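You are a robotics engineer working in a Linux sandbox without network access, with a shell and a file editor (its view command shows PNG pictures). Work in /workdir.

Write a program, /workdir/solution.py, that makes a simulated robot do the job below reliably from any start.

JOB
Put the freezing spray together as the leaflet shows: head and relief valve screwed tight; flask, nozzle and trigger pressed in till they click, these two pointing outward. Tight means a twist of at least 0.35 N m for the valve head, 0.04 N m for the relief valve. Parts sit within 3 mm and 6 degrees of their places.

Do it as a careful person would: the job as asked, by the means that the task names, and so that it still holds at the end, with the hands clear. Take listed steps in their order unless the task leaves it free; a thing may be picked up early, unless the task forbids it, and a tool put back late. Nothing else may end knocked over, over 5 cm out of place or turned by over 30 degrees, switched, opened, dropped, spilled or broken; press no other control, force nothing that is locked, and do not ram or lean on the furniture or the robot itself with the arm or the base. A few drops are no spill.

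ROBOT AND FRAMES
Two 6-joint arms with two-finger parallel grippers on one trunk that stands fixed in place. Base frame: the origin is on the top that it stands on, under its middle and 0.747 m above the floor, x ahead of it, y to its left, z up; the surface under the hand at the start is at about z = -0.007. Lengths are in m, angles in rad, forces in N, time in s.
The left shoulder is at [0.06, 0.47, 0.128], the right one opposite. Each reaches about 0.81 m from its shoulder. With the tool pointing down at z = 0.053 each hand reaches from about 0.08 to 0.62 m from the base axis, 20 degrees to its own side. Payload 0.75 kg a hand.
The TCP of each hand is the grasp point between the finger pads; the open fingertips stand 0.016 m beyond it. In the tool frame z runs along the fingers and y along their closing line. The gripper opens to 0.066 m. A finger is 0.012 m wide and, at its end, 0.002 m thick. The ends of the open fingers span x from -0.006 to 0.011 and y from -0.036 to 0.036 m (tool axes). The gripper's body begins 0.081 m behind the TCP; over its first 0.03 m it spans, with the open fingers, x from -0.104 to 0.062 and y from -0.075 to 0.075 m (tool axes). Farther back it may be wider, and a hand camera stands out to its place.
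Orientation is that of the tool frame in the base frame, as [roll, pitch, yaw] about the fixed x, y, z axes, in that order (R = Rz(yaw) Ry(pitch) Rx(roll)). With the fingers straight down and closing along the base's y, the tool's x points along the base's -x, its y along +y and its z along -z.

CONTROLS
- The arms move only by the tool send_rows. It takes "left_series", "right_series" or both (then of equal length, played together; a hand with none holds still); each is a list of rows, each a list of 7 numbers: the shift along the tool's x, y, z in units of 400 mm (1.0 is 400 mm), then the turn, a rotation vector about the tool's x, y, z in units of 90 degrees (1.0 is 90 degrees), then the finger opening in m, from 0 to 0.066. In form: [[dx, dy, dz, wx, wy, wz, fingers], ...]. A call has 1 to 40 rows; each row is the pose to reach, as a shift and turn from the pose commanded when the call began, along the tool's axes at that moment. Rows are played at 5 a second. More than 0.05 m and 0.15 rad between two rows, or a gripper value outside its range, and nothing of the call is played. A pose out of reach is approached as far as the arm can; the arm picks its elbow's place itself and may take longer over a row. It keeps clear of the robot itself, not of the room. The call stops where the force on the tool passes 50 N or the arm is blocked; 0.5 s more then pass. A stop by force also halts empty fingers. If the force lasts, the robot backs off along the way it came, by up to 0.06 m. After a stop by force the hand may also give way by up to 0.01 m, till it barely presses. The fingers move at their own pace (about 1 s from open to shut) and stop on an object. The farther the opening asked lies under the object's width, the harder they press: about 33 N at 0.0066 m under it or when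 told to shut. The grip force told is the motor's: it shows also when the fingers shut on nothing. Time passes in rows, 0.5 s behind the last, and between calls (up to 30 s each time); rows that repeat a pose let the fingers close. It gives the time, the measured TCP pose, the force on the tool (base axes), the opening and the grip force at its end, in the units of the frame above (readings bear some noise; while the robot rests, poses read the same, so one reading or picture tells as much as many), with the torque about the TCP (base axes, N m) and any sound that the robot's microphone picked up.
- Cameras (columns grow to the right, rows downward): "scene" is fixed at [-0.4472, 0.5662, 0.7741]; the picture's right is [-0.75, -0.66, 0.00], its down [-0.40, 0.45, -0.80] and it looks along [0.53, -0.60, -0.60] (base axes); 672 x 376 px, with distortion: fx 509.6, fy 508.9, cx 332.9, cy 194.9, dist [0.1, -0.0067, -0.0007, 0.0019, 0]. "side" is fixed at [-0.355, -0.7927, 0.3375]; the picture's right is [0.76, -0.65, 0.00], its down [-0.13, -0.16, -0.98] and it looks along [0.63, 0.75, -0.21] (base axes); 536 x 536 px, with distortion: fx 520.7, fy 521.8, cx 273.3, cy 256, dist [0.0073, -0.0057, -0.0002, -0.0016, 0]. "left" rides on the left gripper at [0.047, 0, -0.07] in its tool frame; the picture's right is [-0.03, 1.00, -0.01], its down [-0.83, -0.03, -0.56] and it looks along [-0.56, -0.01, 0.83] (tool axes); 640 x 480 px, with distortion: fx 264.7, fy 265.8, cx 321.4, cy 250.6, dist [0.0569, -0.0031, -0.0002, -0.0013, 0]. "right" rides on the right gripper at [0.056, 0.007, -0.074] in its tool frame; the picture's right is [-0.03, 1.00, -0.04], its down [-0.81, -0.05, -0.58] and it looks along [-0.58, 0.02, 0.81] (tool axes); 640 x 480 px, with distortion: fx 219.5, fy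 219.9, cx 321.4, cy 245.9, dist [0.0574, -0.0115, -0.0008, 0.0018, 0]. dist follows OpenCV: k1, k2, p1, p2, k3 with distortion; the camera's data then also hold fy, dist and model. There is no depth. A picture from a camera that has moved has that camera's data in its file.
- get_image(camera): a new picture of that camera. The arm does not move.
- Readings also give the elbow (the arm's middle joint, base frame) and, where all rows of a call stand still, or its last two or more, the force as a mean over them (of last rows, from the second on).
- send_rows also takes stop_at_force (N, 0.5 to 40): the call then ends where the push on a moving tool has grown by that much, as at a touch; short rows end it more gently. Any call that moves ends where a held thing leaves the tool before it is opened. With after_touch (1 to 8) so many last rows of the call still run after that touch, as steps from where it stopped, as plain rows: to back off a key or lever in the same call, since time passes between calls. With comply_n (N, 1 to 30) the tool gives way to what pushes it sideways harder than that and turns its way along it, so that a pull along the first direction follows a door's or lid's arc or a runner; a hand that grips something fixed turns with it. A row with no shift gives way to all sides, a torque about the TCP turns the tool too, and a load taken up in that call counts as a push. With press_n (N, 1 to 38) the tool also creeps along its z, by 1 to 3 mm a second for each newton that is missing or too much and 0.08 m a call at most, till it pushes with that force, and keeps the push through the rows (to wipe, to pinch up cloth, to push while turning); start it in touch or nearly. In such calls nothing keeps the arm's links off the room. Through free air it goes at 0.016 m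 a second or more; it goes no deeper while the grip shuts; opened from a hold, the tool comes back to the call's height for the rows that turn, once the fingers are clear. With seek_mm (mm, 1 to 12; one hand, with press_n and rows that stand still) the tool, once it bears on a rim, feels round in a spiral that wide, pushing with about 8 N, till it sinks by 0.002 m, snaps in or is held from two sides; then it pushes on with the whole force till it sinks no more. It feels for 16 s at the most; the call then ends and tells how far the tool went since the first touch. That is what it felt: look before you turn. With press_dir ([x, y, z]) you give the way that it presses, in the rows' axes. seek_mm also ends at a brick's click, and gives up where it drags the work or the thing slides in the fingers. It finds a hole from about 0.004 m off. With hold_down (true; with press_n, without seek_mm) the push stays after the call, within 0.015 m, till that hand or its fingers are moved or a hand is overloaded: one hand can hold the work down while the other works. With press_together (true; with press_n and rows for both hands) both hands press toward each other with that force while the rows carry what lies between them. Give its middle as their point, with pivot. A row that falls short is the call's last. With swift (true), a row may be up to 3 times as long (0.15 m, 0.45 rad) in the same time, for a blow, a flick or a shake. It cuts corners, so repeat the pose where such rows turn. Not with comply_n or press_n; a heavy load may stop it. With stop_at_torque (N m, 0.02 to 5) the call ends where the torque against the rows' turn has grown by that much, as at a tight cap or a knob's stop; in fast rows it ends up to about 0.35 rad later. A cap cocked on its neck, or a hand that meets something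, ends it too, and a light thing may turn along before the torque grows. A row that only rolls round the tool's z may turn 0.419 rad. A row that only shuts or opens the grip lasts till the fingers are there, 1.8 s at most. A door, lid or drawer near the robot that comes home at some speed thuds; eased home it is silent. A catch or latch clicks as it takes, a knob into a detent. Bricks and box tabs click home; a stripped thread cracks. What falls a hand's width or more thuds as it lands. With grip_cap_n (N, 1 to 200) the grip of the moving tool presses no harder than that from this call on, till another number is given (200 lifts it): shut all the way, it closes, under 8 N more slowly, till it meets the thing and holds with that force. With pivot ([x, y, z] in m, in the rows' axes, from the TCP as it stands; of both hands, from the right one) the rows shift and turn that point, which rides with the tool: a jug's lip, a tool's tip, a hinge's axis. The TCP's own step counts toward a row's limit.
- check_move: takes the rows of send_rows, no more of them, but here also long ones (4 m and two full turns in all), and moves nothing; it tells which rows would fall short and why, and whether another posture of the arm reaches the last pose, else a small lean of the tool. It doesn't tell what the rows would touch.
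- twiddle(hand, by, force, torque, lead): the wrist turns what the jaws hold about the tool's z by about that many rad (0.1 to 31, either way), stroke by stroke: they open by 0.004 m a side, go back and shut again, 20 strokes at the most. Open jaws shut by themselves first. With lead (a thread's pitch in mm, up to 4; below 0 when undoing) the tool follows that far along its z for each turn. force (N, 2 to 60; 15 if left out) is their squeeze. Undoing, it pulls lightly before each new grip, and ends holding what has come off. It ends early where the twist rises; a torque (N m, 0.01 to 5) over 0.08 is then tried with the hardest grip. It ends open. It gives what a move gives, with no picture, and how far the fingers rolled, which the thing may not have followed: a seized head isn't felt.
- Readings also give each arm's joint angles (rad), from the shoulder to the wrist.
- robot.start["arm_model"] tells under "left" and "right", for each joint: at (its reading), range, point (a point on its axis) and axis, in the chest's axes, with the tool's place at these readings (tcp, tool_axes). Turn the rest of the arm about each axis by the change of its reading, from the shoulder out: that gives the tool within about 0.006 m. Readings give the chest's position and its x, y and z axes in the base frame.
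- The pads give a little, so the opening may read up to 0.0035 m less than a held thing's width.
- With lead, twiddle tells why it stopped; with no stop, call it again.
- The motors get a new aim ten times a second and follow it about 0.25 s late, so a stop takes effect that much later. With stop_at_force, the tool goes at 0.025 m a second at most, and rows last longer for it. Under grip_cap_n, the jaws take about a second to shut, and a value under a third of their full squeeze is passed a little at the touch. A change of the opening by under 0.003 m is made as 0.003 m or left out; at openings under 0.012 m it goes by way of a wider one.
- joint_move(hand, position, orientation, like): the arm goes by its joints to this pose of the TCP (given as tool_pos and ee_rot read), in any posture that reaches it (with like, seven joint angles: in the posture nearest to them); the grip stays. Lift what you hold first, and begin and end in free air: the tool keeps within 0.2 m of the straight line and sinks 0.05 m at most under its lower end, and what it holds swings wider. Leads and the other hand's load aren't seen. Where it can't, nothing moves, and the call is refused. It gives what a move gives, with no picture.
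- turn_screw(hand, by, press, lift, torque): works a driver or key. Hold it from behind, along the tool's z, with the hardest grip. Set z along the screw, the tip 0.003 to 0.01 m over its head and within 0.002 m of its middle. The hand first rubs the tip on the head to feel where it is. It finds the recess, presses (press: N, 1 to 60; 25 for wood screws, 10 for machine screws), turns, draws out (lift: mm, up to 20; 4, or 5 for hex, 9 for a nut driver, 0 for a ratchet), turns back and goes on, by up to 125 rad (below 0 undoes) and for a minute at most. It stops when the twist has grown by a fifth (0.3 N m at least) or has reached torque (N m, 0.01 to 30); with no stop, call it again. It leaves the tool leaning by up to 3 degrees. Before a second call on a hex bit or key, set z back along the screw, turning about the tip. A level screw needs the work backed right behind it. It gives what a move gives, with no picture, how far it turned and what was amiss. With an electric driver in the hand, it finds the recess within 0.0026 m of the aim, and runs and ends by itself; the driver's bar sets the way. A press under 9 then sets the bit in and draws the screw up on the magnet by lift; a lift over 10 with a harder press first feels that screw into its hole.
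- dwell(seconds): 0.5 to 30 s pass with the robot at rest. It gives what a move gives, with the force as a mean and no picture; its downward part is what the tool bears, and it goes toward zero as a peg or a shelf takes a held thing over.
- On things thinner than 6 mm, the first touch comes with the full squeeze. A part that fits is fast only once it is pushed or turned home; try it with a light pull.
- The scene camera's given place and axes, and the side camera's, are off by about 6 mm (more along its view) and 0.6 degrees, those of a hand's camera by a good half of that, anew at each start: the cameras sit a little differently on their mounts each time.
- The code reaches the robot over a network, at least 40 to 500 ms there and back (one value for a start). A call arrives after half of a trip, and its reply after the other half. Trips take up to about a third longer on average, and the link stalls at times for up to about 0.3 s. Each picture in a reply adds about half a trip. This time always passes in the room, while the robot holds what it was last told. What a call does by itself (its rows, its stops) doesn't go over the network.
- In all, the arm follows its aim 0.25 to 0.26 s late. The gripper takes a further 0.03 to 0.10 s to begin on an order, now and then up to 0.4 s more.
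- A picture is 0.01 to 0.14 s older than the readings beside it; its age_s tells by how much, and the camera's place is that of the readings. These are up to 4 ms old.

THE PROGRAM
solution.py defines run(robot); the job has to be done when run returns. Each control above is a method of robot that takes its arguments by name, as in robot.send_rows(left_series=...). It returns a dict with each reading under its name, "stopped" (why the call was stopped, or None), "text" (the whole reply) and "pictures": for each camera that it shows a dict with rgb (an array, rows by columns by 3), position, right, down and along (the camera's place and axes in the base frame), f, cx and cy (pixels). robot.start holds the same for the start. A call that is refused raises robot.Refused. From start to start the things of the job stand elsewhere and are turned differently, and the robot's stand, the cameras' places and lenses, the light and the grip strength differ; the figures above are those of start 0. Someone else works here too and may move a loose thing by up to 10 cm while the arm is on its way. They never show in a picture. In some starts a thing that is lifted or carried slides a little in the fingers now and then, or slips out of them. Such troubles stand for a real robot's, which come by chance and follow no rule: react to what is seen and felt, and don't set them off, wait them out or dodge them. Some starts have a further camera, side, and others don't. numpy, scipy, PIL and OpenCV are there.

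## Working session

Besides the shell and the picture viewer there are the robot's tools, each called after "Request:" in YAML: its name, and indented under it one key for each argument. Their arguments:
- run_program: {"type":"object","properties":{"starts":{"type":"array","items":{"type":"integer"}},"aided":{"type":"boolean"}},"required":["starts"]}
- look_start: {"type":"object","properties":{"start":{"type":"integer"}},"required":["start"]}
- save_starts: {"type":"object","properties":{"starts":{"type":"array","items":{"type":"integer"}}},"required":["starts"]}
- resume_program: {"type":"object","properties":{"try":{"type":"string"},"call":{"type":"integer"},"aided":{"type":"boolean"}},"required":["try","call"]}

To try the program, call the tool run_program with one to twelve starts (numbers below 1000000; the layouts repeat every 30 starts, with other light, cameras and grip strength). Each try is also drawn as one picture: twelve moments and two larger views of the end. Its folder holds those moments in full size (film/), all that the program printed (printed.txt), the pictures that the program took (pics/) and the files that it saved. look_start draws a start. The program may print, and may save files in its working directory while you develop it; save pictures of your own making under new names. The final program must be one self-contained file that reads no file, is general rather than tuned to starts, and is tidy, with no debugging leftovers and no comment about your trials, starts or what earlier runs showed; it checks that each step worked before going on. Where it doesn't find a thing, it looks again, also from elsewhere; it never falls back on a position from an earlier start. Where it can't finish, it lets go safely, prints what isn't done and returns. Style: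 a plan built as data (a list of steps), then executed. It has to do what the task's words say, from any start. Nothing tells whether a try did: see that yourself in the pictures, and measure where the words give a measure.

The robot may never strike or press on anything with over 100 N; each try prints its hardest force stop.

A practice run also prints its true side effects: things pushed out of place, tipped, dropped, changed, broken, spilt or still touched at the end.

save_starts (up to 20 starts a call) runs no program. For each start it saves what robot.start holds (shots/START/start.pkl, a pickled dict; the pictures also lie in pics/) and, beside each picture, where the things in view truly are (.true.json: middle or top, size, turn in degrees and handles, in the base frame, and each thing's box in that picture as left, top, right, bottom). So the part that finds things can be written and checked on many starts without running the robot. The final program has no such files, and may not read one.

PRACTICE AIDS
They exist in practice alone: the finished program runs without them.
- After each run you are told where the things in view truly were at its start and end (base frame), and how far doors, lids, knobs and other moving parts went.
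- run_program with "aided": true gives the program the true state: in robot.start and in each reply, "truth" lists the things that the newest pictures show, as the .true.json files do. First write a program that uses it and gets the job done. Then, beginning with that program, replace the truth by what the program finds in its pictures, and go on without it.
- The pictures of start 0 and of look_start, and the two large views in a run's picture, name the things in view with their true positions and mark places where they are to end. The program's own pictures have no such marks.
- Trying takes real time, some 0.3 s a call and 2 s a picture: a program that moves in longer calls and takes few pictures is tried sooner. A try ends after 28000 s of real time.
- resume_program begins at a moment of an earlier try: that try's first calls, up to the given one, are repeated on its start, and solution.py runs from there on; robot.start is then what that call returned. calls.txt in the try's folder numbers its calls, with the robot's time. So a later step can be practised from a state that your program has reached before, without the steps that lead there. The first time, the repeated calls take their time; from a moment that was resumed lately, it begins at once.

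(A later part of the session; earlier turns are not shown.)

```bash
cd /workdir && wc -l lib/*.py && ls
```

```text
   98 lib/a_geometry.py
  157 lib/b_solids.py
   71 lib/c_shapes.py
  141 lib/d_pictures.py
  175 lib/e_belief.py
  112 lib/f_fitting.py
  224 lib/g_world.py
  165 lib/h_arm.py
  430 lib/i_handling.py
  336 lib/j_job.py
 1909 total
__pycache__
lib
old
pics
runs
shots
solution.py
start0
w
```

```bash
cd /workdir && cat lib/i_handling.py
```

```text
# ---------------------------------------------------------------- handling the parts

@dataclass(frozen=True)
class Part:
    """Where a part goes and how it is held; lengths in mm."""

    on: str              # what carries it in the end
    seat: tuple          # its place on that
    entry: float         # how far over its place it begins to engage
    bears: float         # if it stops higher over its place than this, it has caught on an edge
    tips: float          # how high on it the fingertips take hold
    width: float         # how far they are open then
    spread: float = 0    # how far they try to spread, inside a soft part that is to stay round
    lean: float = 0      # how far the hand leans, for room or for reach
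    thread: float = 0    # how far over its place it rests until it is screwed down
    clicks: bool = False
    ledge: tuple = None  # the finger opening and height at which it can be pushed from above


PARTS = {
    "foot": Part("spot", (0, 0, 0), 5, 8, 13, 32.5, spread=40),
    "flask": Part("foot", (0, 0, 8), 18, 5, 107, 33.7, clicks=True, ledge=(37, 104.9)),
    "sleeve": Part("flask", (0, 0, 17.9), 109, 5, 53, 55.3),
    "ring": Part("flask", (0, 0, 104.9), 24, 5, -1.5, 33.5, spread=33.5),
    "tube": Part("flask", (0, 0, 34.3), 93, 4, 98, 12.8, lean=12 * DEG),
    "head": Part("flask", (0, 0, 109.2), 32, 12, 13, 51.2, thread=7.5),
    "valve": Part("head", (0, 0, 36.5), 9, 5.7, 15, 17, thread=3.2),
    "trigger": Part("head", (-PEG_OFFSET, 0, 38.2), 11, 7, 5, 13.8, clicks=True, ledge=(0, 22)),
    "nozzle": Part("head", (PEG_OFFSET, 0, 38.2), 11, 7, 23.5, 5.4, clicks=True, ledge=(8, 20.8)),
}

FEELERS = [(0, 0), (0, 0), (1.3, 0), (-1.3, 0), (0, 1.3), (0, -1.3)]
PARKED = (0.18, 0.38, 0.22)
ROUNDS = ([PARKED, (0.18, 0.28, 0.22), (0.18, 0.18, 0.22), (0.18, 0.08, 0.22)],
          [(0.28, 0.42, 0.29), (0.28, 0.3, 0.29), (0.28, 0.14, 0.29), (0.08, 0.22, 0.22),
           (0.08, 0.31, 0.22)])
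SEARCH_ORDER = ("foot", "ring", "valve", "stand", "head", "tube", "nozzle", "trigger", "sleeve",
                "flask")


class Handler:
    """Finds, takes, carries and seats parts."""

    def __init__(self, robot):
        self.robot, self.reply = robot, robot.start
        self.world = World(robot.start)
        self.things = self.world.things
        self.arms = [Arm(self, side) for side in self.world.tools]
        self.spot = Node(self.world.belief, self.world.table)
        self.mounted = []
        self.steadying = None
        self.source = None
        self.misses = []
        self.clicked = False

    def call(self, control, **arguments):
        try:
            self.reply = getattr(self.robot, control)(**arguments)
        except self.robot.Refused as refusal:
            raise Setback(f"a move was refused: {refusal}") from refusal
        self.world.read(self.reply)
        self.clicked |= any(word in str(self.reply.get("heard")) for word in ("snap", "click"))
        return self.reply

    def anchor(self):
        """A stop makes both arms forget their aims."""
        for arm in self.arms:
            arm.anchor()

    def load(self, arm):
        return next((thing for thing in self.things.values() if thing.parent is arm.tool), None)

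    def carrier(self, name):
        return self.things.get(PARTS[name].on, self.spot)

    def seat(self, name, over=0.0):
        """A part's place on its carrier, pointing outward."""
        place = PARTS[name].seat
        return turned(frame((place + over * Z) * self.world.mm), bearing(place))

    def hand_at(self, pose, height, yaw, lean=0.0):
        """The hand facing yaw, with its fingertips so many mm up the axis of a pose."""
        axes = pointing(yaw - bearing(pose[:3, 0]), lean)
        return pose @ frame(height * self.world.mm * Z, axes) @ frame(-TIPS)

    # Looking

    def look(self, arm, *names):
        """Take a picture, and tell for each thing how far it shows where it is believed to be."""
        view = arm.view()
        return {name: self.world.observe(self.things[name], view, 0.2) for name in names}

    def review(self, arm, wanted):
        """Check what lies loose in sight, search for what has moved, and tell if one thing shows."""
        view, seen = arm.view(), []
        for name in SEARCH_ORDER:
            thing = self.things[name]
            if thing.parent is self.world.table or name == wanted:
                thing.loosen(spread([1, 1, 0], [0, 0, 0 if thing.round else 1]))
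                merit = self.world.observe(thing, view, 0.25 if name == wanted else 0.5)
                if merit > 0 or (merit < -0.15 or name == wanted) and self.locate([name], [view]):
                    seen.append(name)
        return wanted in seen

    def unsettle(self, shift=1.0):
        """The spray may have slid, and its soft foot gives under the holding hand."""
        sag = 1.5 if self.steadying else 0
        self.things["foot"].loosen(spread([shift, shift, sag], [sag / 5, sag / 5, 0]))

    def lose(self, name):
        self.things[name].parent = None
        raise Setback(f"the {name} is not where it was")

    def lost(self):
        return [name for name in SEARCH_ORDER if not self.things[name].parent]

    def locate(self, names, views):
        found = [self.world.locate(self.things[name], views) for name in names]
        for thing in (self.things[name] for name in ("ring", "valve") if name in names):
            if thing.parent and self.things["stand"].parent:
                floor = self.world.floor_under(thing.pose, thing.shape.points)
                thing.tie(frame(floor * self.world.mm * Z), spread([np.inf, np.inf, 0.5], np.inf))
        self.world.read(self.reply)
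        return all(found)

    def find(self, *names):
        """Look over the table with the free hands, and again from elsewhere, till these are found."""
        for stations in ROUNDS:
            views = []
            for arm in self.arms:
                if arm is not self.steadying and not self.load(arm):
                    self.make_way(arm)
                    arm.fingers = WIDE_OPEN
                    for station in stations:
                        self.travel(arm, arm.station(*station))
                        views.append(arm.view())
            self.locate(self.lost(), views)
            missing = [name for name in names if not self.things[name].parent]
            if not missing:
                return
        raise Setback("not found: " + ", ".join(missing))

    # Moving

    def travel(self, arm, goal):
        """Take the hand and its load to a goal, or over it, on a taut line over everything."""
        start, load, count = arm.pose, self.load(arm), 36
        relief = self.world.relief(arm.tool, load)
        bodies = [arm.tool.body(), arm.tool.body(opening=arm.fingers)]
        bodies += [self.world.body(load)] if load else []
        points = apply(inverse(start), np.vstack([b.world(b.shape.points) for b in bodies]))
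        swing = (arm.swing(goal) - arm.swing(start)) * np.r_[0, 0, 0, Z]
        way, routes = twist_between(start, nudged(goal, -swing)), []
        for pace in (1, 3, 1 / 3):
            poses = [nudged(nudged(start, way * share), swing * share ** pace)
                     for share in np.linspace(0, 1, count + 1)]
            heights = [pose[2, 3] + max(relief.lack(apply(pose, points), 0.016).max() + 0.012, 0)
                       for pose in poses]
            routes.append((max(heights) + 0.02 * (pace != 1), poses, np.array(heights)))
        _, poses, heights = min(routes, key=lambda route: route[0])
        corners = sorted(ConvexHull([*enumerate(heights), (0, -1), (count, -1)]).vertices)[:-2]
        route = [shifted(poses[i], (np.interp(i, corners, heights[corners]) - poses[i][2, 3]) * Z)
                 for i in sorted({*corners, *range(0, count, 9)})]
        if route[0][2, 3] > start[2, 3] + 0.002:
            arm.move(route[0], step=0.012)
        arm.move(*route[1:])

    def make_way(self, arm):
        for other in self.arms:
            if other is not arm and other is not self.steadying:
                self.park(other)

    def parked(self, arm):
        return norm((arm.pose - arm.station(*PARKED))[:3, 3]) < 0.03

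    def park(self, arm):
        if not self.parked(arm):
            self.travel(arm, arm.station(*PARKED))

    def roomiest(self, arm, name, poses):
        """Of some poses of the hand on a part, the one with most room that is not far swung."""
        relief = self.world.relief(arm.tool, self.things[name])
        hand = arm.tool.body(opening=self.gape(name)).shape.points * MM

        def cost(pose):
            crowding = sum(ramp(relief.lack(apply(pose, hand), margin), -margin, 0).sum()
                           * (0.004 / margin) ** 2 for margin in (0.004, 0.01, 0.024))
            tried = sum(norm(twist_between(pose, miss) / spread(12, 25)) < 1 for miss in self.misses)
            return crowding + arm.strain(pose) + 3 * tried

        return min(poses, key=cost)

    # Taking

    def gape(self, name):
        part = PARTS[name]
        return min(part.width * self.world.mm + (-0.011 if part.spread else 0.016), WIDE_OPEN)

    def grasp(self, arm, name):
        """The hand's pose on a part, in the part's frame."""
        part, thing, mm = PARTS[name], self.things[name], self.world.mm
        stand, middle, tips = self.world.body(self.things["stand"]), thing.pose, part.tips
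        off_rest = stand.local(middle[:3, 3]) - RESTS.get(name, 0)
        yaws = arm.inward + np.arange(-150, 151, 15) * DEG
        leans = [part.lean] if part.lean else [0, -10 * DEG, -20 * DEG]
        if name in ("nozzle", "trigger"):
            yaws, leans = [bearing(-middle[:3, 0])], [0]
            if arm.tool.joints_for(self.hand_at(middle, tips, yaws[0])) is None:
                yaws = [bearing(middle[:3, 0])]
            if norm(off_rest[:2]) > 4:
                tips = max(tips, PIN + 2.5)
        elif name == "ring" and thing.local[2, 3] > 0.012:
            yaws, leans = bearing(stand.pose[:3, 0]) + np.array([0, np.pi]), [-13 * DEG, 13 * DEG]
            middle = shifted(middle, -np.clip(off_rest[0], -6, 6) * mm * stand.pose[:3, 0])
        elif name == "ring":
            tips, leans = 0, [0]
        poses = [self.hand_at(middle, tips, yaw, lean) for yaw in yaws for lean in leans]
        if name == "nozzle":
            barrel = middle @ frame(32.4 * mm * Z)
            poses += [barrel @ frame(0 * Z, rot(roll * DEG * X)) @ inverse(barrel)
                      @ self.hand_at(middle, 28, yaws[0]) for roll in (-30, -20, 20, 30)]
        return inverse(thing.pose) @ self.roomiest(arm, name, poses)

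    def pick(self, arm, name):
        part, thing = PARTS[name], self.things[name]
        arm.fingers = WIDE_OPEN
        for _ in range(3):
            grasp, believed = self.grasp(arm, name), thing.pose
            self.travel(arm, arm.within_reach(shifted(believed @ grasp, 0.075 * Z)))
            if not self.review(arm, name):
                self.lose(name)
            if norm(twist_between(believed, thing.pose) / spread(12, 12)) < 1:
                break
        arm.fingers = self.gape(name)
        arm.move(shifted(thing.pose @ grasp, 0.034 * Z), step=0.02)
        if self.look(arm, name)[name] < 0:
            self.lose(name)
        arm.settle(shifted(thing.pose @ grasp, 0.026 * Z), leeway=FAIR)
        arm.move(shifted(thing.pose @ grasp, 0.003 * Z), step=0.008)
        thing.loosen(spread([1, 1, 0], 0))
        if self.look(arm, name)[name] < -0.1:
            self.lose(name)
        arm.settle(thing.pose @ grasp, leeway=spread(0.8, 1))
        self.source = thing.pose
        there = (arm.pose - thing.pose @ grasp)[2, 3] < 0.005
        if there:
            arm.grip(part.spread * self.world.mm)
        if not there or abs(arm.tool.opening - part.width * self.world.mm) > 0.004:
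            arm.grip(self.gape(name))
            self.misses.append(thing.pose @ grasp)
            thing.loosen(spread([3, 3, 0], [0, 0, 0 if thing.round else 6]))
            raise Setback(f"the fingers missed the {name}")
        thing.put(arm.tool, inverse(arm.pose) @ thing.pose, spread(1, [1, 2, 1.5]))
        self.look(arm, name)
        arm.move(shifted(arm.pose, 0.025 * Z), step=0.008)
        self.check_hold(arm, name)

    def check_hold(self, arm, name, *others):
        """See how a part lies in the fingers now, for it may have slid; tell how the others show."""
        thing, view = self.things[name], arm.view()
        for slide in (spread([0.7, 0.2, 0.7], [0.4, 1.5, 0.4]), spread([4, 1, 5], [2, 10, 3])):
            thing.loosen(slide)
            if self.world.observe(thing, view, 0.2) > 0:
                return {other: self.world.observe(self.things[other], view, 0.2) for other in others}
        if name == "ring":
            thing.parent = None
        raise Setback(f"the {name} does not show in the fingers")

    # Seating

    def place(self, arm, name, yaw=None):
        """Carry the held part over its place and lower it till it bears or clicks."""
        part, thing, mm = PARTS[name], self.things[name], self.world.mm
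        carrier, seat = self.carrier(name), self.seat(name)
        if name not in ("nozzle", "trigger"):
            poses = [pose @ inverse(thing.local) for pose in all_turns(carrier.pose @ seat, 36)]
            best = (self.roomiest(arm, name, poses) if yaw is None else
                    max(poses, key=lambda pose: pose[:3, 1] @ pointing(yaw)[:, 1]))
            seat = inverse(carrier.pose) @ best @ thing.local

        def goal(over, aside=(0, 0)):
            pose = carrier.pose @ shifted(seat, over * mm * Z) @ inverse(thing.local)
            return shifted(pose, pose[:3, :2] @ aside * MM * [1, 1, 0])

        self.size_up(arm, name, goal(part.entry + 14))
        self.travel(arm, goal(part.entry + 14))
        arm.settle(goal(part.entry + 6), thing.local[:3, 3], ROUGH)
        self.check_hold(arm, name, *self.mounted)
        if name == "ring":
            arm.settle(goal(part.entry), thing.local[:3, 3], spread([0.6, 0.6, 1], 1.5))
            return
        self.clicked, height = False, part.entry
        for aside in FEELERS:
            arm.settle(goal(height + 3, aside), thing.local[:3, 3], ROUGH if name == "foot" else FINE)
            height = part.thread + self.sink(arm, goal(part.thread, aside)) / mm
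            if self.clicked or height < part.bears:
                break
            arm.creep(shifted(arm.pose, 0.004 * Z))
            self.unsettle()
            self.check_hold(arm, name, *self.mounted)
        else:
            raise Setback(f"the {name} caught on its way in")
        if part.clicks:
            self.press(arm, 24 if name == "trigger" else 40)

    def bed_ring(self, arm):
        """Brush the ring off the neck's rim if it hangs there, and centre it on the shoulder."""
        ring, flask, mm = self.things["ring"], self.things["flask"], self.world.mm
        for _ in range(3):
            if (ring.local - self.seat("ring"))[2, 3] < 0.005:
                break
            high = unit((flask.pose[:3, 3] - ring.pose[:3, 3] - 0.02 * ring.pose[:3, 2]) * [1, 1, 0])
            yaw = arm.inward + wrap(2 * (bearing(high) + np.pi / 2 - arm.inward)) / 2
            self.travel(arm, self.hand_at(flask.pose, RIM + 18, yaw))
            self.look(arm, *self.mounted, "ring")
            arm.grip(0)
            for out, up in ((0, 8), (4, 1.3), (11, 1.3), (14, 1.3), (17, 1.3)):
                arm.settle(shifted(self.hand_at(flask.pose, RIM + up, yaw), out * mm * high),
                           leeway=spread(0.7, 1))
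            self.set_on("ring", 0)
            self.inspect(arm, "ring")
        yaw = arm.inward + np.pi / 4
        self.travel(arm, self.hand_at(flask.pose, RIM, yaw))
        self.look(arm, *self.mounted)
        arm.move(self.hand_at(flask.pose, 109, yaw) @ frame(TIPS * X), step=0.01)
        for angle in (np.pi / 2, 0):
            self.look(arm, *self.mounted)
            arm.settle(self.hand_at(flask.pose, 105.6, yaw + angle - np.pi / 2) @ frame(TIPS * X),
                       leeway=spread(0.6, 1.5))
            for opening in (50, 45):
                arm.roll(0, opening * mm)
            arm.roll(angle, WIDE_OPEN)
        self.set_on("ring", 0)
        self.inspect(arm, "ring")

    def size_up(self, arm, name, above):
        """Stop beside the way down, where the held part does not hide the spray, and look."""
        if not self.mounted:
            return
        side = np.sign(above[:3, 1] @ [1, 0.7 * arm.sign, 0])
        for aside in ([0.02, 0.06 * side], [0.06, 0.04 * side]):
            self.travel(arm, arm.within_reach(shifted(above, above[:3, :2] @ aside * [1, 1, 0])))
            for stray in (1, 6):
                self.unsettle(stray)
                if max(self.check_hold(arm, name, *self.mounted).values()) > 0.15:
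                    return
        if not self.steadying:
            self.things["foot"].parent = None
        raise Setback("the spray is not where it was")

    def sink(self, arm, goal):
        """Lower the hand in short steps till it bears on something; tell how far it is from the goal."""
        top = height = (arm.pose - goal)[2, 3]
        stalls = 0
        while height > -0.002 and stalls < (2 if height < 0.003 else 3) and not self.clicked:
            step = 0.01 if 0.014 < height < top - 0.03 else 0.003
            arm.creep(shifted(goal, (height - step) * Z), 3 * stalls)
            before, height = height, (arm.pose - goal)[2, 3]
            stalls = stalls + 1 if before - height < 0.001 else 0
        return height

    def press(self, arm, most):
        """Press down ever harder till it clicks, or the hand wanders."""
        start = arm.pose
        try:
            for force in range(12, most + 1, 4):
                if self.clicked or norm((arm.pose - start)[:3, 3] / [0.003, 0.003, 0.008]) > 1:
                    break
                arm.bear(force)
        except Setback:
            arm.anchor()
        arm.bear(0)

    def let_go(self, arm, name):
        """Open the fingers on a part that is in its place."""
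        arm.grip(self.gape(name))
        self.set_on(name, PARTS[name].thread)

    def set_on(self, name, over):
        """Believe a part to be about this far over its place."""
        thing, carrier = self.things[name], self.carrier(name)
        local = inverse(carrier.pose) @ thing.pose
        if name == "foot":
            thing.put(self.world.table, frame([*thing.pose[:2, 3], 0]), spread([3, 3, 0.3], 0))
        else:
            seat = turned(frame(self.seat(name, over)[:3, 3]), bearing(local[:3, 0]))
            sigmas = spread([2, 2, 9], [9, 9, 0]) if name == "ring" else spread([1, 1, 3], [1, 1, 4])
            thing.put(carrier, seat, sigmas)
            self.unsettle()

    def push_home(self, arm, name):
        """Push a part the rest of its way with the fingertips."""
        part, thing = PARTS[name], self.things[name]
        yaw, seat = arm.inward + arm.swing(arm.pose), self.seat(name)
        rise = max((thing.local - seat)[2, 3], 0) + 0.026
        self.travel(arm, shifted(self.hand_at(thing.parent.pose @ seat, part.ledge[1], yaw), rise * Z))
        self.look(arm, *self.mounted, name)
        arm.grip(part.ledge[0] * self.world.mm)
        goal = self.hand_at(thing.parent.pose @ seat, part.ledge[1], yaw)
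        arm.settle(shifted(goal, (rise - 0.002 if part.ledge[0] else rise - 0.02) * Z))
        self.sink(arm, goal)
        self.press(arm, 44)
        arm.move(shifted(arm.pose, 0.01 * Z), step=0.008)

    def inspect(self, arm, *names):
        """Look at the spray from the side, if need be from several, till these parts show."""
        centre = self.things["foot"].pose[:3, 3]
        top = max(body.world(body.shape.points)[:, 2].max()
                  for body in (self.world.body(self.things[n]) for n in (*self.mounted, *names)))
        unseen = set(names)
        for swing in (0, 0.5, -0.3):
            yaw = bearing(centre - arm.tool.shoulder) - arm.sign * swing
            self.travel(arm, frame([*centre[:2], max(top + 0.03, 0.17)], pointing(yaw)) @ frame(0.09 * X))
            if arm.fingers < WIDE_OPEN:
                arm.grip(WIDE_OPEN)
            merits = self.look(arm, *dict.fromkeys([*self.mounted, *names]))
            unseen -= {name for name in names if merits[name] > 0}
            if not unseen:
                break
        return unseen

    def misplaced(self, name, over=0.0):
        """Whether a part is seen farther from its place than it may be."""
        thing = self.things[name]
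        miss = twist_between(self.seat(name, over), thing.local)
        middle = carried(miss[:, None], PARTS[name].tips * self.world.mm * Z)[:3, 0]
        turn = miss[3:] if name in ("nozzle", "trigger") else turn_onto(Z, thing.local[:3, 2])
        return norm(middle) > 0.003 or norm(turn) > 6 * DEG
```

```bash
cd /workdir && cat lib/j_job.py lib/h_arm.py
```

```text
# ---------------------------------------------------------------- the job

@dataclass(frozen=True)
class Thread:
    """How a part is screwed down."""

    pitch: float    # mm
    seated: float   # N m, the twists of two strokes together once it no longer runs freely
    tight: float    # the twist read once it is tight, with a margin for the wrist's friction
    push: float     # N, with which each hand bears down while it is tightened
    squeeze: float  # N, so that the fingers slip before the thread strips


THREADS = {"head": Thread(2, 0.4, 0.52, 12, 200), "valve": Thread(1, 0.22, 0.13, 5, 24)}
RESTING_PUSH = 6


class Job(Handler):
    """The steps that the plan is made of. Each can be tried again after a setback."""

    def __init__(self, robot):
        super().__init__(robot)
        self.holder, self.worker = self.arms
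        self.strokes = dict.fromkeys(THREADS, 0)

    def survey(self):
        self.anchor()
        for arm in self.arms:
            back = frame([0.22, np.clip(arm.pose[1, 3], -0.4, 0.4), 0.24], arm.pose[:3, :3])
            arm.move(back, arm.station(*PARKED))
        self.find(*SEARCH_ORDER)
        side = self.things["stand"].pose[1, 3] - self.things["flask"].pose[1, 3]
        self.holder, self.worker = sorted(self.arms, key=lambda arm: arm.sign * side)

    def set_foot(self):
        """Stand the foot on a free spot that both hands reach well."""
        foot = self.things["foot"]
        if not foot.parent:
            self.find("foot")
        self.make_way(None)
        relief = self.world.relief(None, foot)
        level = self.world.table.pose[2, 3]

        def cost(spot):
            at = np.array([[*spot, level]])
            stretch = sum(max(norm(spot - arm.tool.shoulder[:2]) - easy, 0) ** 2
                          for arm, easy in ((self.worker, 0.45), (self.holder, 0.47))) / 0.03 ** 2
            crowding = sum(weight * (relief.lack(at, margin)[0] > 0.002)
                           for margin, weight in ((0.055, 100), (0.06, 2), (0.07, 1)))
            low = [self.things[name] for name in ("ring", "valve", "head") if self.things[name].parent]
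            crowding += sum(ramp(norm(spot - thing.pose[:2, 3]), 0.125, 0.085) * 4 for thing in low)
            return stretch + crowding + ((spot[0] - 0.14) / 0.06) ** 2

        best = min(map(np.array, product(np.arange(0.09, 0.2, 0.005), np.arange(-0.08, 0.08, 0.005))),
                   key=cost)
        if foot.parent is self.world.table and cost(foot.pose[:2, 3]) < cost(best) + 1.1:
            self.mounted = ["foot"]
        else:
            self.spot.nominal = frame([*best, 0])
            self.mount("foot")

    def fetch(self, name):
        """Have a part in the hand on its side of the table."""
        thing = self.things[name]
        lost = [other for other in (name, "foot") if not self.things[other].parent]
        if lost:
            self.find(*lost)
        arm = self.worker if name in RESTS else self.holder
        if name == "foot":
            arm = max(self.arms, key=lambda arm: (thing.parent is arm.tool, arm.sign * thing.pose[1, 3]))
        if arm is self.steadying:
            self.release()
        self.make_way(arm)
        if thing.parent is not arm.tool:
            self.pick(arm, name)
        return arm

    def mount(self, name):
        part, arm = PARTS[name], self.fetch(name)
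        self.place(arm, name)
        self.let_go(arm, name)
        if part.clicks and not self.clicked:
            self.push_home(arm, name)
        if not (part.clicks and self.clicked):
            if self.inspect(arm, name):
                self.things[name].parent = None
                raise Setback(f"the {name} does not show in its place")
            if name == "ring":
                self.bed_ring(arm)
            if part.clicks or name != "foot" and self.misplaced(name, part.thread):
                raise Setback(f"the {name} has not gone home")
        else:
            self.fasten(name)
            self.inspect(arm, name)
        self.mounted.append(name)

    def fasten(self, name):
        thing = self.things[name]
        seat = turned(frame(self.seat(name)[:3, 3]), bearing(thing.local[:3, 0]))
        thing.tie(seat, spread([0.3, 0.3, 0.5], [0.4, 0.4, np.inf]))

    def level_hand(self, back):
        """The holding hand level with the sleeve, this far back from it."""
        centre = self.world.body(self.things["flask"]).world(73 * Z)
        yaw = bearing(centre - self.holder.tool.shoulder)
        return frame(centre, pointing(yaw, 86 * DEG)) @ frame(-back * Z)

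    def steady(self):
        """Take the sleeve from the side and press it down, which keeps the flask from turning."""
        arm = self.holder
        if not self.steadying:
            self.make_way(None)
            arm.grip(WIDE_OPEN)
            arm.anchor(arm.joints_for(shifted(self.level_hand(0.11), 0.13 * Z)))
            self.steadying = arm
            arm.move(self.level_hand(0.07))
            self.look(arm, *self.mounted)
            arm.settle(self.level_hand(0.055), leeway=FAIR)
            self.look(arm, *self.mounted)
        arm.move(self.level_hand(0), step=0.01)
        arm.settle(self.level_hand(0), leeway=FAIR)
        arm.grip(0)
        if abs(arm.tool.opening - PARTS["sleeve"].width * self.world.mm) > 0.005:
            self.release()
            raise Setback("the fingers missed the sleeve")
        arm.bear(RESTING_PUSH)
        self.unsettle(1.5)

    def release(self):
        arm = self.steadying
        if arm:
            arm.roll(0, WIDE_OPEN)
            for back in (0, 0.005, 0.02, 0.045, 0.08):
                arm.settle(shifted(self.level_hand(back), -0.005 * Z), leeway=ROUGH)
            arm.move(shifted(self.level_hand(0.11), 0.13 * Z))
            arm.anchor(arm.joints_for(arm.station(*PARKED)))
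            self.steadying = None

    def stroke_start(self):
        """Quarter turns from this yaw keep the working hand's camera off the holding hand."""
        return (45 + 25 * self.worker.sign) * DEG

    def over_axis(self, name, yaw, clear=0.0):
        """The working hand with its own axis on that of a mounted part."""
        return self.hand_at(self.things[name].pose, PARTS[name].tips + clear, yaw) @ frame(TIPS * X)

    def come_over(self, name, yaw):
        """Bring the open working hand down round a mounted part."""
        arm = self.worker
        arm.fingers = self.gape(name)
        self.travel(arm, arm.within_reach(self.over_axis(name, yaw, 55)))
        self.things[name].loosen(spread([0.5, 0.5, 1], [0.5, 0.5, 3]))
        self.look(arm, *self.mounted)
        arm.settle(self.over_axis(name, yaw, 35), leeway=FAIR)
        self.look(arm, *self.mounted)
        arm.move(self.over_axis(name, yaw, 2), step=0.01)

    def line_up(self, name, yaw):
        """Swing the opened fingers back round a mounted part, and centre them on it."""
        arm = self.worker
        if not arm.fingers:
            arm.roll(wrap(arm.inward + arm.swing(arm.pose) - yaw), self.gape(name), grip_cap_n=200)
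        self.unsettle()
        self.things["head"].loosen(spread(0.2, [0, 0, 5]))
        self.things[name].loosen(spread([0, 0, 0.3], 0))
        self.look(arm, *self.mounted)
        arm.settle(self.over_axis(name, yaw), leeway=spread([1.2, 1.2, 1.5], 1.3))

    def turn(self, name, angle):
        """Grip a part, turn it clockwise, and tell the twist that it then takes."""
        arm = self.worker
        arm.roll(angle, 0, grip_cap_n=THREADS[name].squeeze)
        if abs(arm.tool.opening - PARTS[name].width * self.world.mm) > 0.0045:
            raise Setback(f"the fingers missed the {name}")
        self.things[name].nominal = turned(self.things[name].nominal, -angle)
        return arm.reading("wrist_torque")[2]

    def screw(self, name):
        """Run a part down by quarter turns, more warily toward the end, and tighten it."""
        thing, thread, yaw = self.things[name], THREADS[name], self.stroke_start()
        if name in self.mounted:
            self.come_over(name, yaw)
        else:
            self.place(self.fetch(name), name, yaw)
            self.let_go(self.worker, name)
            self.mounted.append(name)
        twists = [0.0]
        for stroke in range(19):
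            self.line_up(name, yaw)
            self.strokes[name] += 1
            parts = 1 if self.strokes[name] < 10 else 3
            for _ in range(parts):
                twists.append(self.turn(name, np.pi / 2 / parts))
                if sum(twists[-2:]) > thread.seated:
                    break
            lead = min(thread.pitch / 4 * MM, (thing.local - self.seat(name))[2, 3])
            thing.nominal = shifted(thing.nominal, -lead * Z)
            if (sum(twists[-2:]) > thread.seated or stroke > 15) and self.tighten(name, yaw):
                thing.loosen(spread([0.5, 0.5, 2], [1, 1, 0]))
                self.fasten(name)
                return
        raise Setback(f"the {name} does not come tight")

    def tighten(self, name, yaw):
        """Bear down with both hands, turn a seated part in small steps, and tell if it is tight."""
        arm, thread = self.worker, THREADS[name]
        self.line_up(name, yaw)
        self.turn(name, 0)
        self.holder.bear(max(thread.push, RESTING_PUSH))
        arm.bear(thread.push)
        tight = any(self.turn(name, 2 * DEG) > thread.tight for _ in range(20))
        self.holder.bear(RESTING_PUSH)
        arm.grip(self.gape(name), grip_cap_n=200)
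        return tight

    def face(self):
        """Turn the whole spray by its head, so that the pegs stand clear of the holding hand."""
        arm, head, yaw = self.worker, self.things["head"], self.stroke_start()
        for _ in range(4):
            self.travel(arm, arm.within_reach(self.over_axis("head", yaw, 60)))
            self.unsettle(1.5)
            if not self.world.search(head, [arm.view()], head.parent, all_turns(head.pose),
                                     spread([3, 3, 0], [0, 0, 16]), spread([2, 2, 1], [1, 1, 10])):
                raise Setback("the pegs do not show")
            self.fasten("head")
            angle = (bearing(head.pose[:3, 0]) - bearing(self.holder.pose[:3, 1])) % np.pi
            if abs(np.sin(angle)) < 0.4:
                return
            self.come_over("head", yaw)
            self.holder.bear(0)
            strokes = int(angle / 1.75) + 1
            for _ in range(strokes):
                self.line_up("head", yaw)
                self.turn("head", angle / strokes)
            arm.grip(WIDE_OPEN)
            self.holder.bear(RESTING_PUSH)
        raise Setback("the spray does not turn")

    def snug(self):
        """Make sure that pressing on the pegs has not loosened the head."""
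        axis = self.things["head"].pose[:3, 0]
        yaw = bearing(axis * np.sign(axis[0]))
        self.come_over("head", yaw)
        if not self.tighten("head", yaw):
            raise Setback("the head does not come tight")

    def finish(self):
        self.park(self.worker)
        self.release()
        self.unsettle(1.5)
        names = ("head", "valve", "trigger", "nozzle")
        unseen = self.inspect(self.worker, *names)
        self.park(self.worker)
        amiss = [name for name in names if name in unseen or self.misplaced(name)]
        if amiss:
            raise Setback("not seen in place: " + ", ".join(amiss))

    def recover(self):
        """After a setback, bring the hands up into free air and look for what is lost."""
        for arm in self.arms:
            if arm is self.steadying and not arm.fingers:
                arm.bear(RESTING_PUSH)
            if arm is self.steadying or self.parked(arm):
                continue
            load = self.load(arm)
            if load and arm.tool.opening < min(PARTS[load.name].width * self.world.mm / 3, 0.004):
                load.parent = None
            if not self.load(arm):
                arm.grip(max(arm.fingers, arm.tool.opening + 0.012 * (not arm.fingers)), grip_cap_n=200)
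            self.travel(arm, shifted(arm.pose, max(0.17 - arm.pose[2, 3], 0.01) * Z))
            if self.lost():
                self.locate(self.lost(), [arm.view()])

    def give_up(self):
        """Put back what is held, and take the hands away."""
        for arm in self.arms:
            load = self.load(arm)
            if load:
                goal = self.source @ inverse(load.local)
                self.travel(arm, shifted(goal, (0.11 if load.name == "tube" else 0.03) * Z))
                self.clicked = False
                self.sink(arm, goal)
                arm.grip(self.gape(load.name))
                load.put(self.world.table, inverse(self.world.table.pose) @ load.pose, ROUGH)
        self.make_way(None)
        self.release()


PLAN = [
    ("find the parts", Job.survey),
    ("stand the foot where both hands reach it", Job.set_foot),
    ("press the flask into the foot", Job.mount, "flask"),
    ("slide the sleeve over the flask", Job.mount, "sleeve"),
    ("lay the seal ring round the neck", Job.mount, "ring"),
    ("hang the dip tube into the flask", Job.mount, "tube"),
    ("set the valve head on the neck", Job.mount, "head"),
    ("hold the spray steady", Job.steady),
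    ("screw the valve head tight", Job.screw, "head"),
    ("screw the relief valve on tight", Job.screw, "valve"),
    ("turn the pegs clear of the holding hand", Job.face),
    ("press the trigger on, pointing outward", Job.mount, "trigger"),
    ("press the nozzle on, pointing outward", Job.mount, "nozzle"),
    ("check that the valve head is still tight", Job.snug),
    ("clear the hands and check the spray", Job.finish),
]
TRIES = 4


def attempt(job, action, *arguments):
    """Carry out an action; tell what went wrong, if anything did."""
    try:
        action(job, *arguments)
    except Setback as setback:
        return str(setback)
    return None


def execute(job, plan):
    for number, (title, *step) in enumerate(plan):
        for _ in range(TRIES):
            trouble = attempt(job, *step)
            if not trouble:
                break
            print(f"Setback ({title}): {trouble}")
            attempt(job, Job.recover)
        else:
            attempt(job, Job.give_up)
            print("Not done: " + "; ".join(title for title, *_ in plan[number:]))
            return
    print("The spray is put together.")


def run(robot):
    execute(Job(robot), PLAN)


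# ---------------------------------------------------------------- the arms

class Setback(Exception):
    """A step did not go as planned."""


def pointing(yaw, tilt=0.0):
    """The tool's axes with the camera facing yaw and the fingers tilted that way from down."""
    return rot(Z * yaw) @ rot(-Y * tilt) @ np.diag([-1.0, 1.0, -1.0])


TIPS = np.array([3, 0, 16.8]) * MM
FINE, FAIR, ROUGH = spread([0.5, 0.5, 1.5], 0.8), spread([0.9, 0.9, 1.5], 1), spread([2, 2, 3], 1.5)
WIDE_OPEN = 0.066


class Arm:
    """Moves a hand to true poses, aiming past each joint's sag and friction."""

    FRICTION = np.array([2.4, 13, 6, 2, 2.8, 2]) * 1e-3
    SCATTER = np.array([1.2, 2.5, 4, 0.8, 2.2, 1.2]) * 1e-3
    STIFFNESS = np.array([200, 290, 450, 60, 60, 20])
    REACH = 0.59
    RAIL = np.linspace([0, -55, -100], [0, 55, -100], 7) * MM

    def __init__(self, job, side):
        self.job, self.side = job, side
        self.tool = job.world.tools[side]
        self.aim, self.fingers = self.tool.joints, WIDE_OPEN
        self.bias = np.zeros(6)
        self.sign = np.sign(self.tool.shoulder[1])
        self.inward = -self.sign * np.pi / 2

    @property
    def pose(self):
        return self.tool.pose

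    def reading(self, name):
        return np.array(self.job.reply[f"{self.side}_{name}"])

    def station(self, x, y, z):
        """The hand looking down and inward, with y counted toward its own side."""
        return frame([x, self.sign * y, z], pointing(self.inward))

    def swing(self, pose):
        """How far the hand is turned from facing inward."""
        return wrap(bearing(pose[:3, 1]) - np.pi / 2 - self.inward)

    def within_reach(self, pose):
        """The pose, drawn toward the shoulder if the arm would be stretched there."""
        wrist = apply(pose, -0.2 * Z) - self.tool.shoulder
        excess = norm(wrist[:2]) - np.sqrt(max(self.REACH ** 2 - wrist[2] ** 2, 0))
        return shifted(pose, -max(excess, 0) * unit(wrist * [1, 1, 0]))

    def strain(self, pose):
        """How ill a pose suits the arm: swung round, leaning, stretched or close to the shoulder."""
        joints = self.tool.joints_for(pose)
        if joints is None:
            return np.inf
        rail = apply(self.tool.linkage.forward(joints)[0], self.RAIL) - self.tool.shoulder
        short = max(0.146 - norm(rail[:, :2]).min(), norm((self.within_reach(pose) - pose)[:3, 3]))
        return self.swing(pose) ** 2 / 2 + norm(pose[:2, 2] / 0.25) ** 2 + (short / 0.002) ** 2

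    def joints_for(self, goal):
        joints = self.tool.joints_for(goal)
        if joints is None:
            raise Setback(f"the {self.side} arm does not reach")
        return joints

    def aim_for(self, joints, change, force=0.0):
        """The aim that leaves the joints here after a change, pressing down with a force."""
        lift = self.tool.linkage.forward(joints)[1][2]
        lever = abs(lift[1])
        sag = np.array([0, 0.06 * lever - 0.006, 0.016 * lever, 0, 0, 0]) + self.bias
        friction = self.FRICTION + np.array([0, 0.018 * (lever - 0.3), 0, 0, 0, 0])
        sense = np.sign(change) * (abs(change) > 0.0005)
        return joints - sag + sense * friction - lift * force / self.STIFFNESS

    def send(self, aims, **options):
        """Play joint aims as rows."""
        for first in range(0, len(aims), 40):
            back = inverse(self.tool.linkage.forward(self.aim)[0])
            steps = [back @ self.tool.linkage.forward(aim)[0] for aim in aims[first:first + 40]]
            rows = [np.r_[s[:3, 3] / 0.4, rotvec(s[:3, :3]) / (np.pi / 2), self.fingers].tolist()
                    for s in steps]
            reply = self.job.call("send_rows", **{self.side + "_series": rows}, **options)
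            self.aim = aims[first + len(rows) - 1]
            if reply["stopped"] or "out of reach" in reply["text"]:
                self.job.anchor()
            if reply["stopped"]:
                raise Setback(reply["stopped"])

    def anchor(self, joints=None):
        """Give the arm an absolute aim where it stands, so that later rows start from a known one."""
        joints = self.tool.joints if joints is None else joints
        self.aim = self.aim_for(joints, joints - self.tool.joints)
        pose = self.tool.linkage.forward(self.aim)[0]
        self.job.call("joint_move", hand=self.side, position=pose[:3, 3].tolist(),
                      orientation=Rotation.from_matrix(pose[:3, :3]).as_euler("xyz").tolist(),
                      like=np.insert(self.aim, 2, 0).tolist())

    def move(self, *goals, step=0.033):
        """Go through the goals along straight lines."""
        aims, pose, joints = [], self.pose, self.tool.joints
        for goal in map(self.within_reach, goals):
            way = twist_between(pose, goal)
            count = int(max(norm(way[:3]) / step, norm(way[3:]) / 0.11)) + 1
            for i in range(count):
                before, joints = joints, self.joints_for(nudged(pose, way * (i + 1) / count))
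                aims.append(self.aim_for(joints, (joints - before) * count))
            pose = goal
        self.send(aims + aims[-1:] * 2)

    def correction(self, goal, lever, leeway):
        """A small joint change toward the goal by as few joints as will do, and the miss."""
        reach, weights = self.pose[:3, :3] @ lever, 1 / leeway[:, None]
        miss = (weights * carried(twist_between(self.pose, goal)[:, None], reach))[:, 0]
        slopes = weights * carried(self.tool.jacobian, reach)
        options = []
        for moving in product((0, 1), repeat=6):
            used = slopes * moving
            change = np.linalg.lstsq(used, miss, rcond=1e-3)[0]
            options.append((norm(used @ change - miss) ** 2 + np.sum((used * self.SCATTER) ** 2) / 2,
                            change))
        return min(options, key=lambda option: option[0])[1], norm(miss)

    def settle(self, goal, lever=TIPS, leeway=FINE):
        """Ease the hand onto a goal, minding most the point at this lever in the tool's axes."""
        if self.correction(goal, lever, spread(6, 2))[1] > 1:
            self.move(goal, step=0.02)
        for _ in range(8):
            change, miss = self.correction(goal, lever, leeway)
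            if miss < 1.2 or not change.any():
                return
            joints = self.tool.joints + change
            self.send([self.aim_for(joints, change)] * 2)
            self.bias = np.clip(self.bias + 0.3 * (self.tool.joints - joints), -0.012, 0.012)

    def creep(self, goal, force=0.0):
        joints = self.joints_for(goal)
        self.send([self.aim_for(joints, joints - self.tool.joints, force)] * 2)

    def bear(self, force):
        """Press down where the hand stands."""
        down = np.linalg.lstsq(self.tool.jacobian, np.r_[-0.005 * Z, 0, 0, 0], rcond=1e-2)[0]
        self.send([self.aim_for(self.tool.joints, down, force)] * 3)

    def grip(self, opening, **options):
        """Set the fingers, and let the arm stop pressing."""
        self.fingers = float(np.clip(opening, 0, WIDE_OPEN))
        self.send([self.aim_for(self.tool.joints, np.zeros(6))] * 4, **options)

    def roll(self, angle, opening, **options):
        """Set the fingers, then turn the last joint alone, clockwise as seen from the wrist."""
        lead = [self.aim] * (0 if opening == self.fingers else 2)
        sense = np.sign(self.tool.jacobian[3:, 5] @ self.pose[:3, 2]) * np.eye(6)[5]
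        shares = np.linspace(0, angle, int(abs(angle) / 0.33) + 2)[1:]
        self.fingers = opening
        self.send(lead + [self.aim + sense * share for share in (*shares, angle)], **options)

    def view(self):
        data = self.job.robot.get_image(camera=self.side)["pictures"][self.side]
        return View(self.job.world.cameras[self.side], self.job.reply, data)
```

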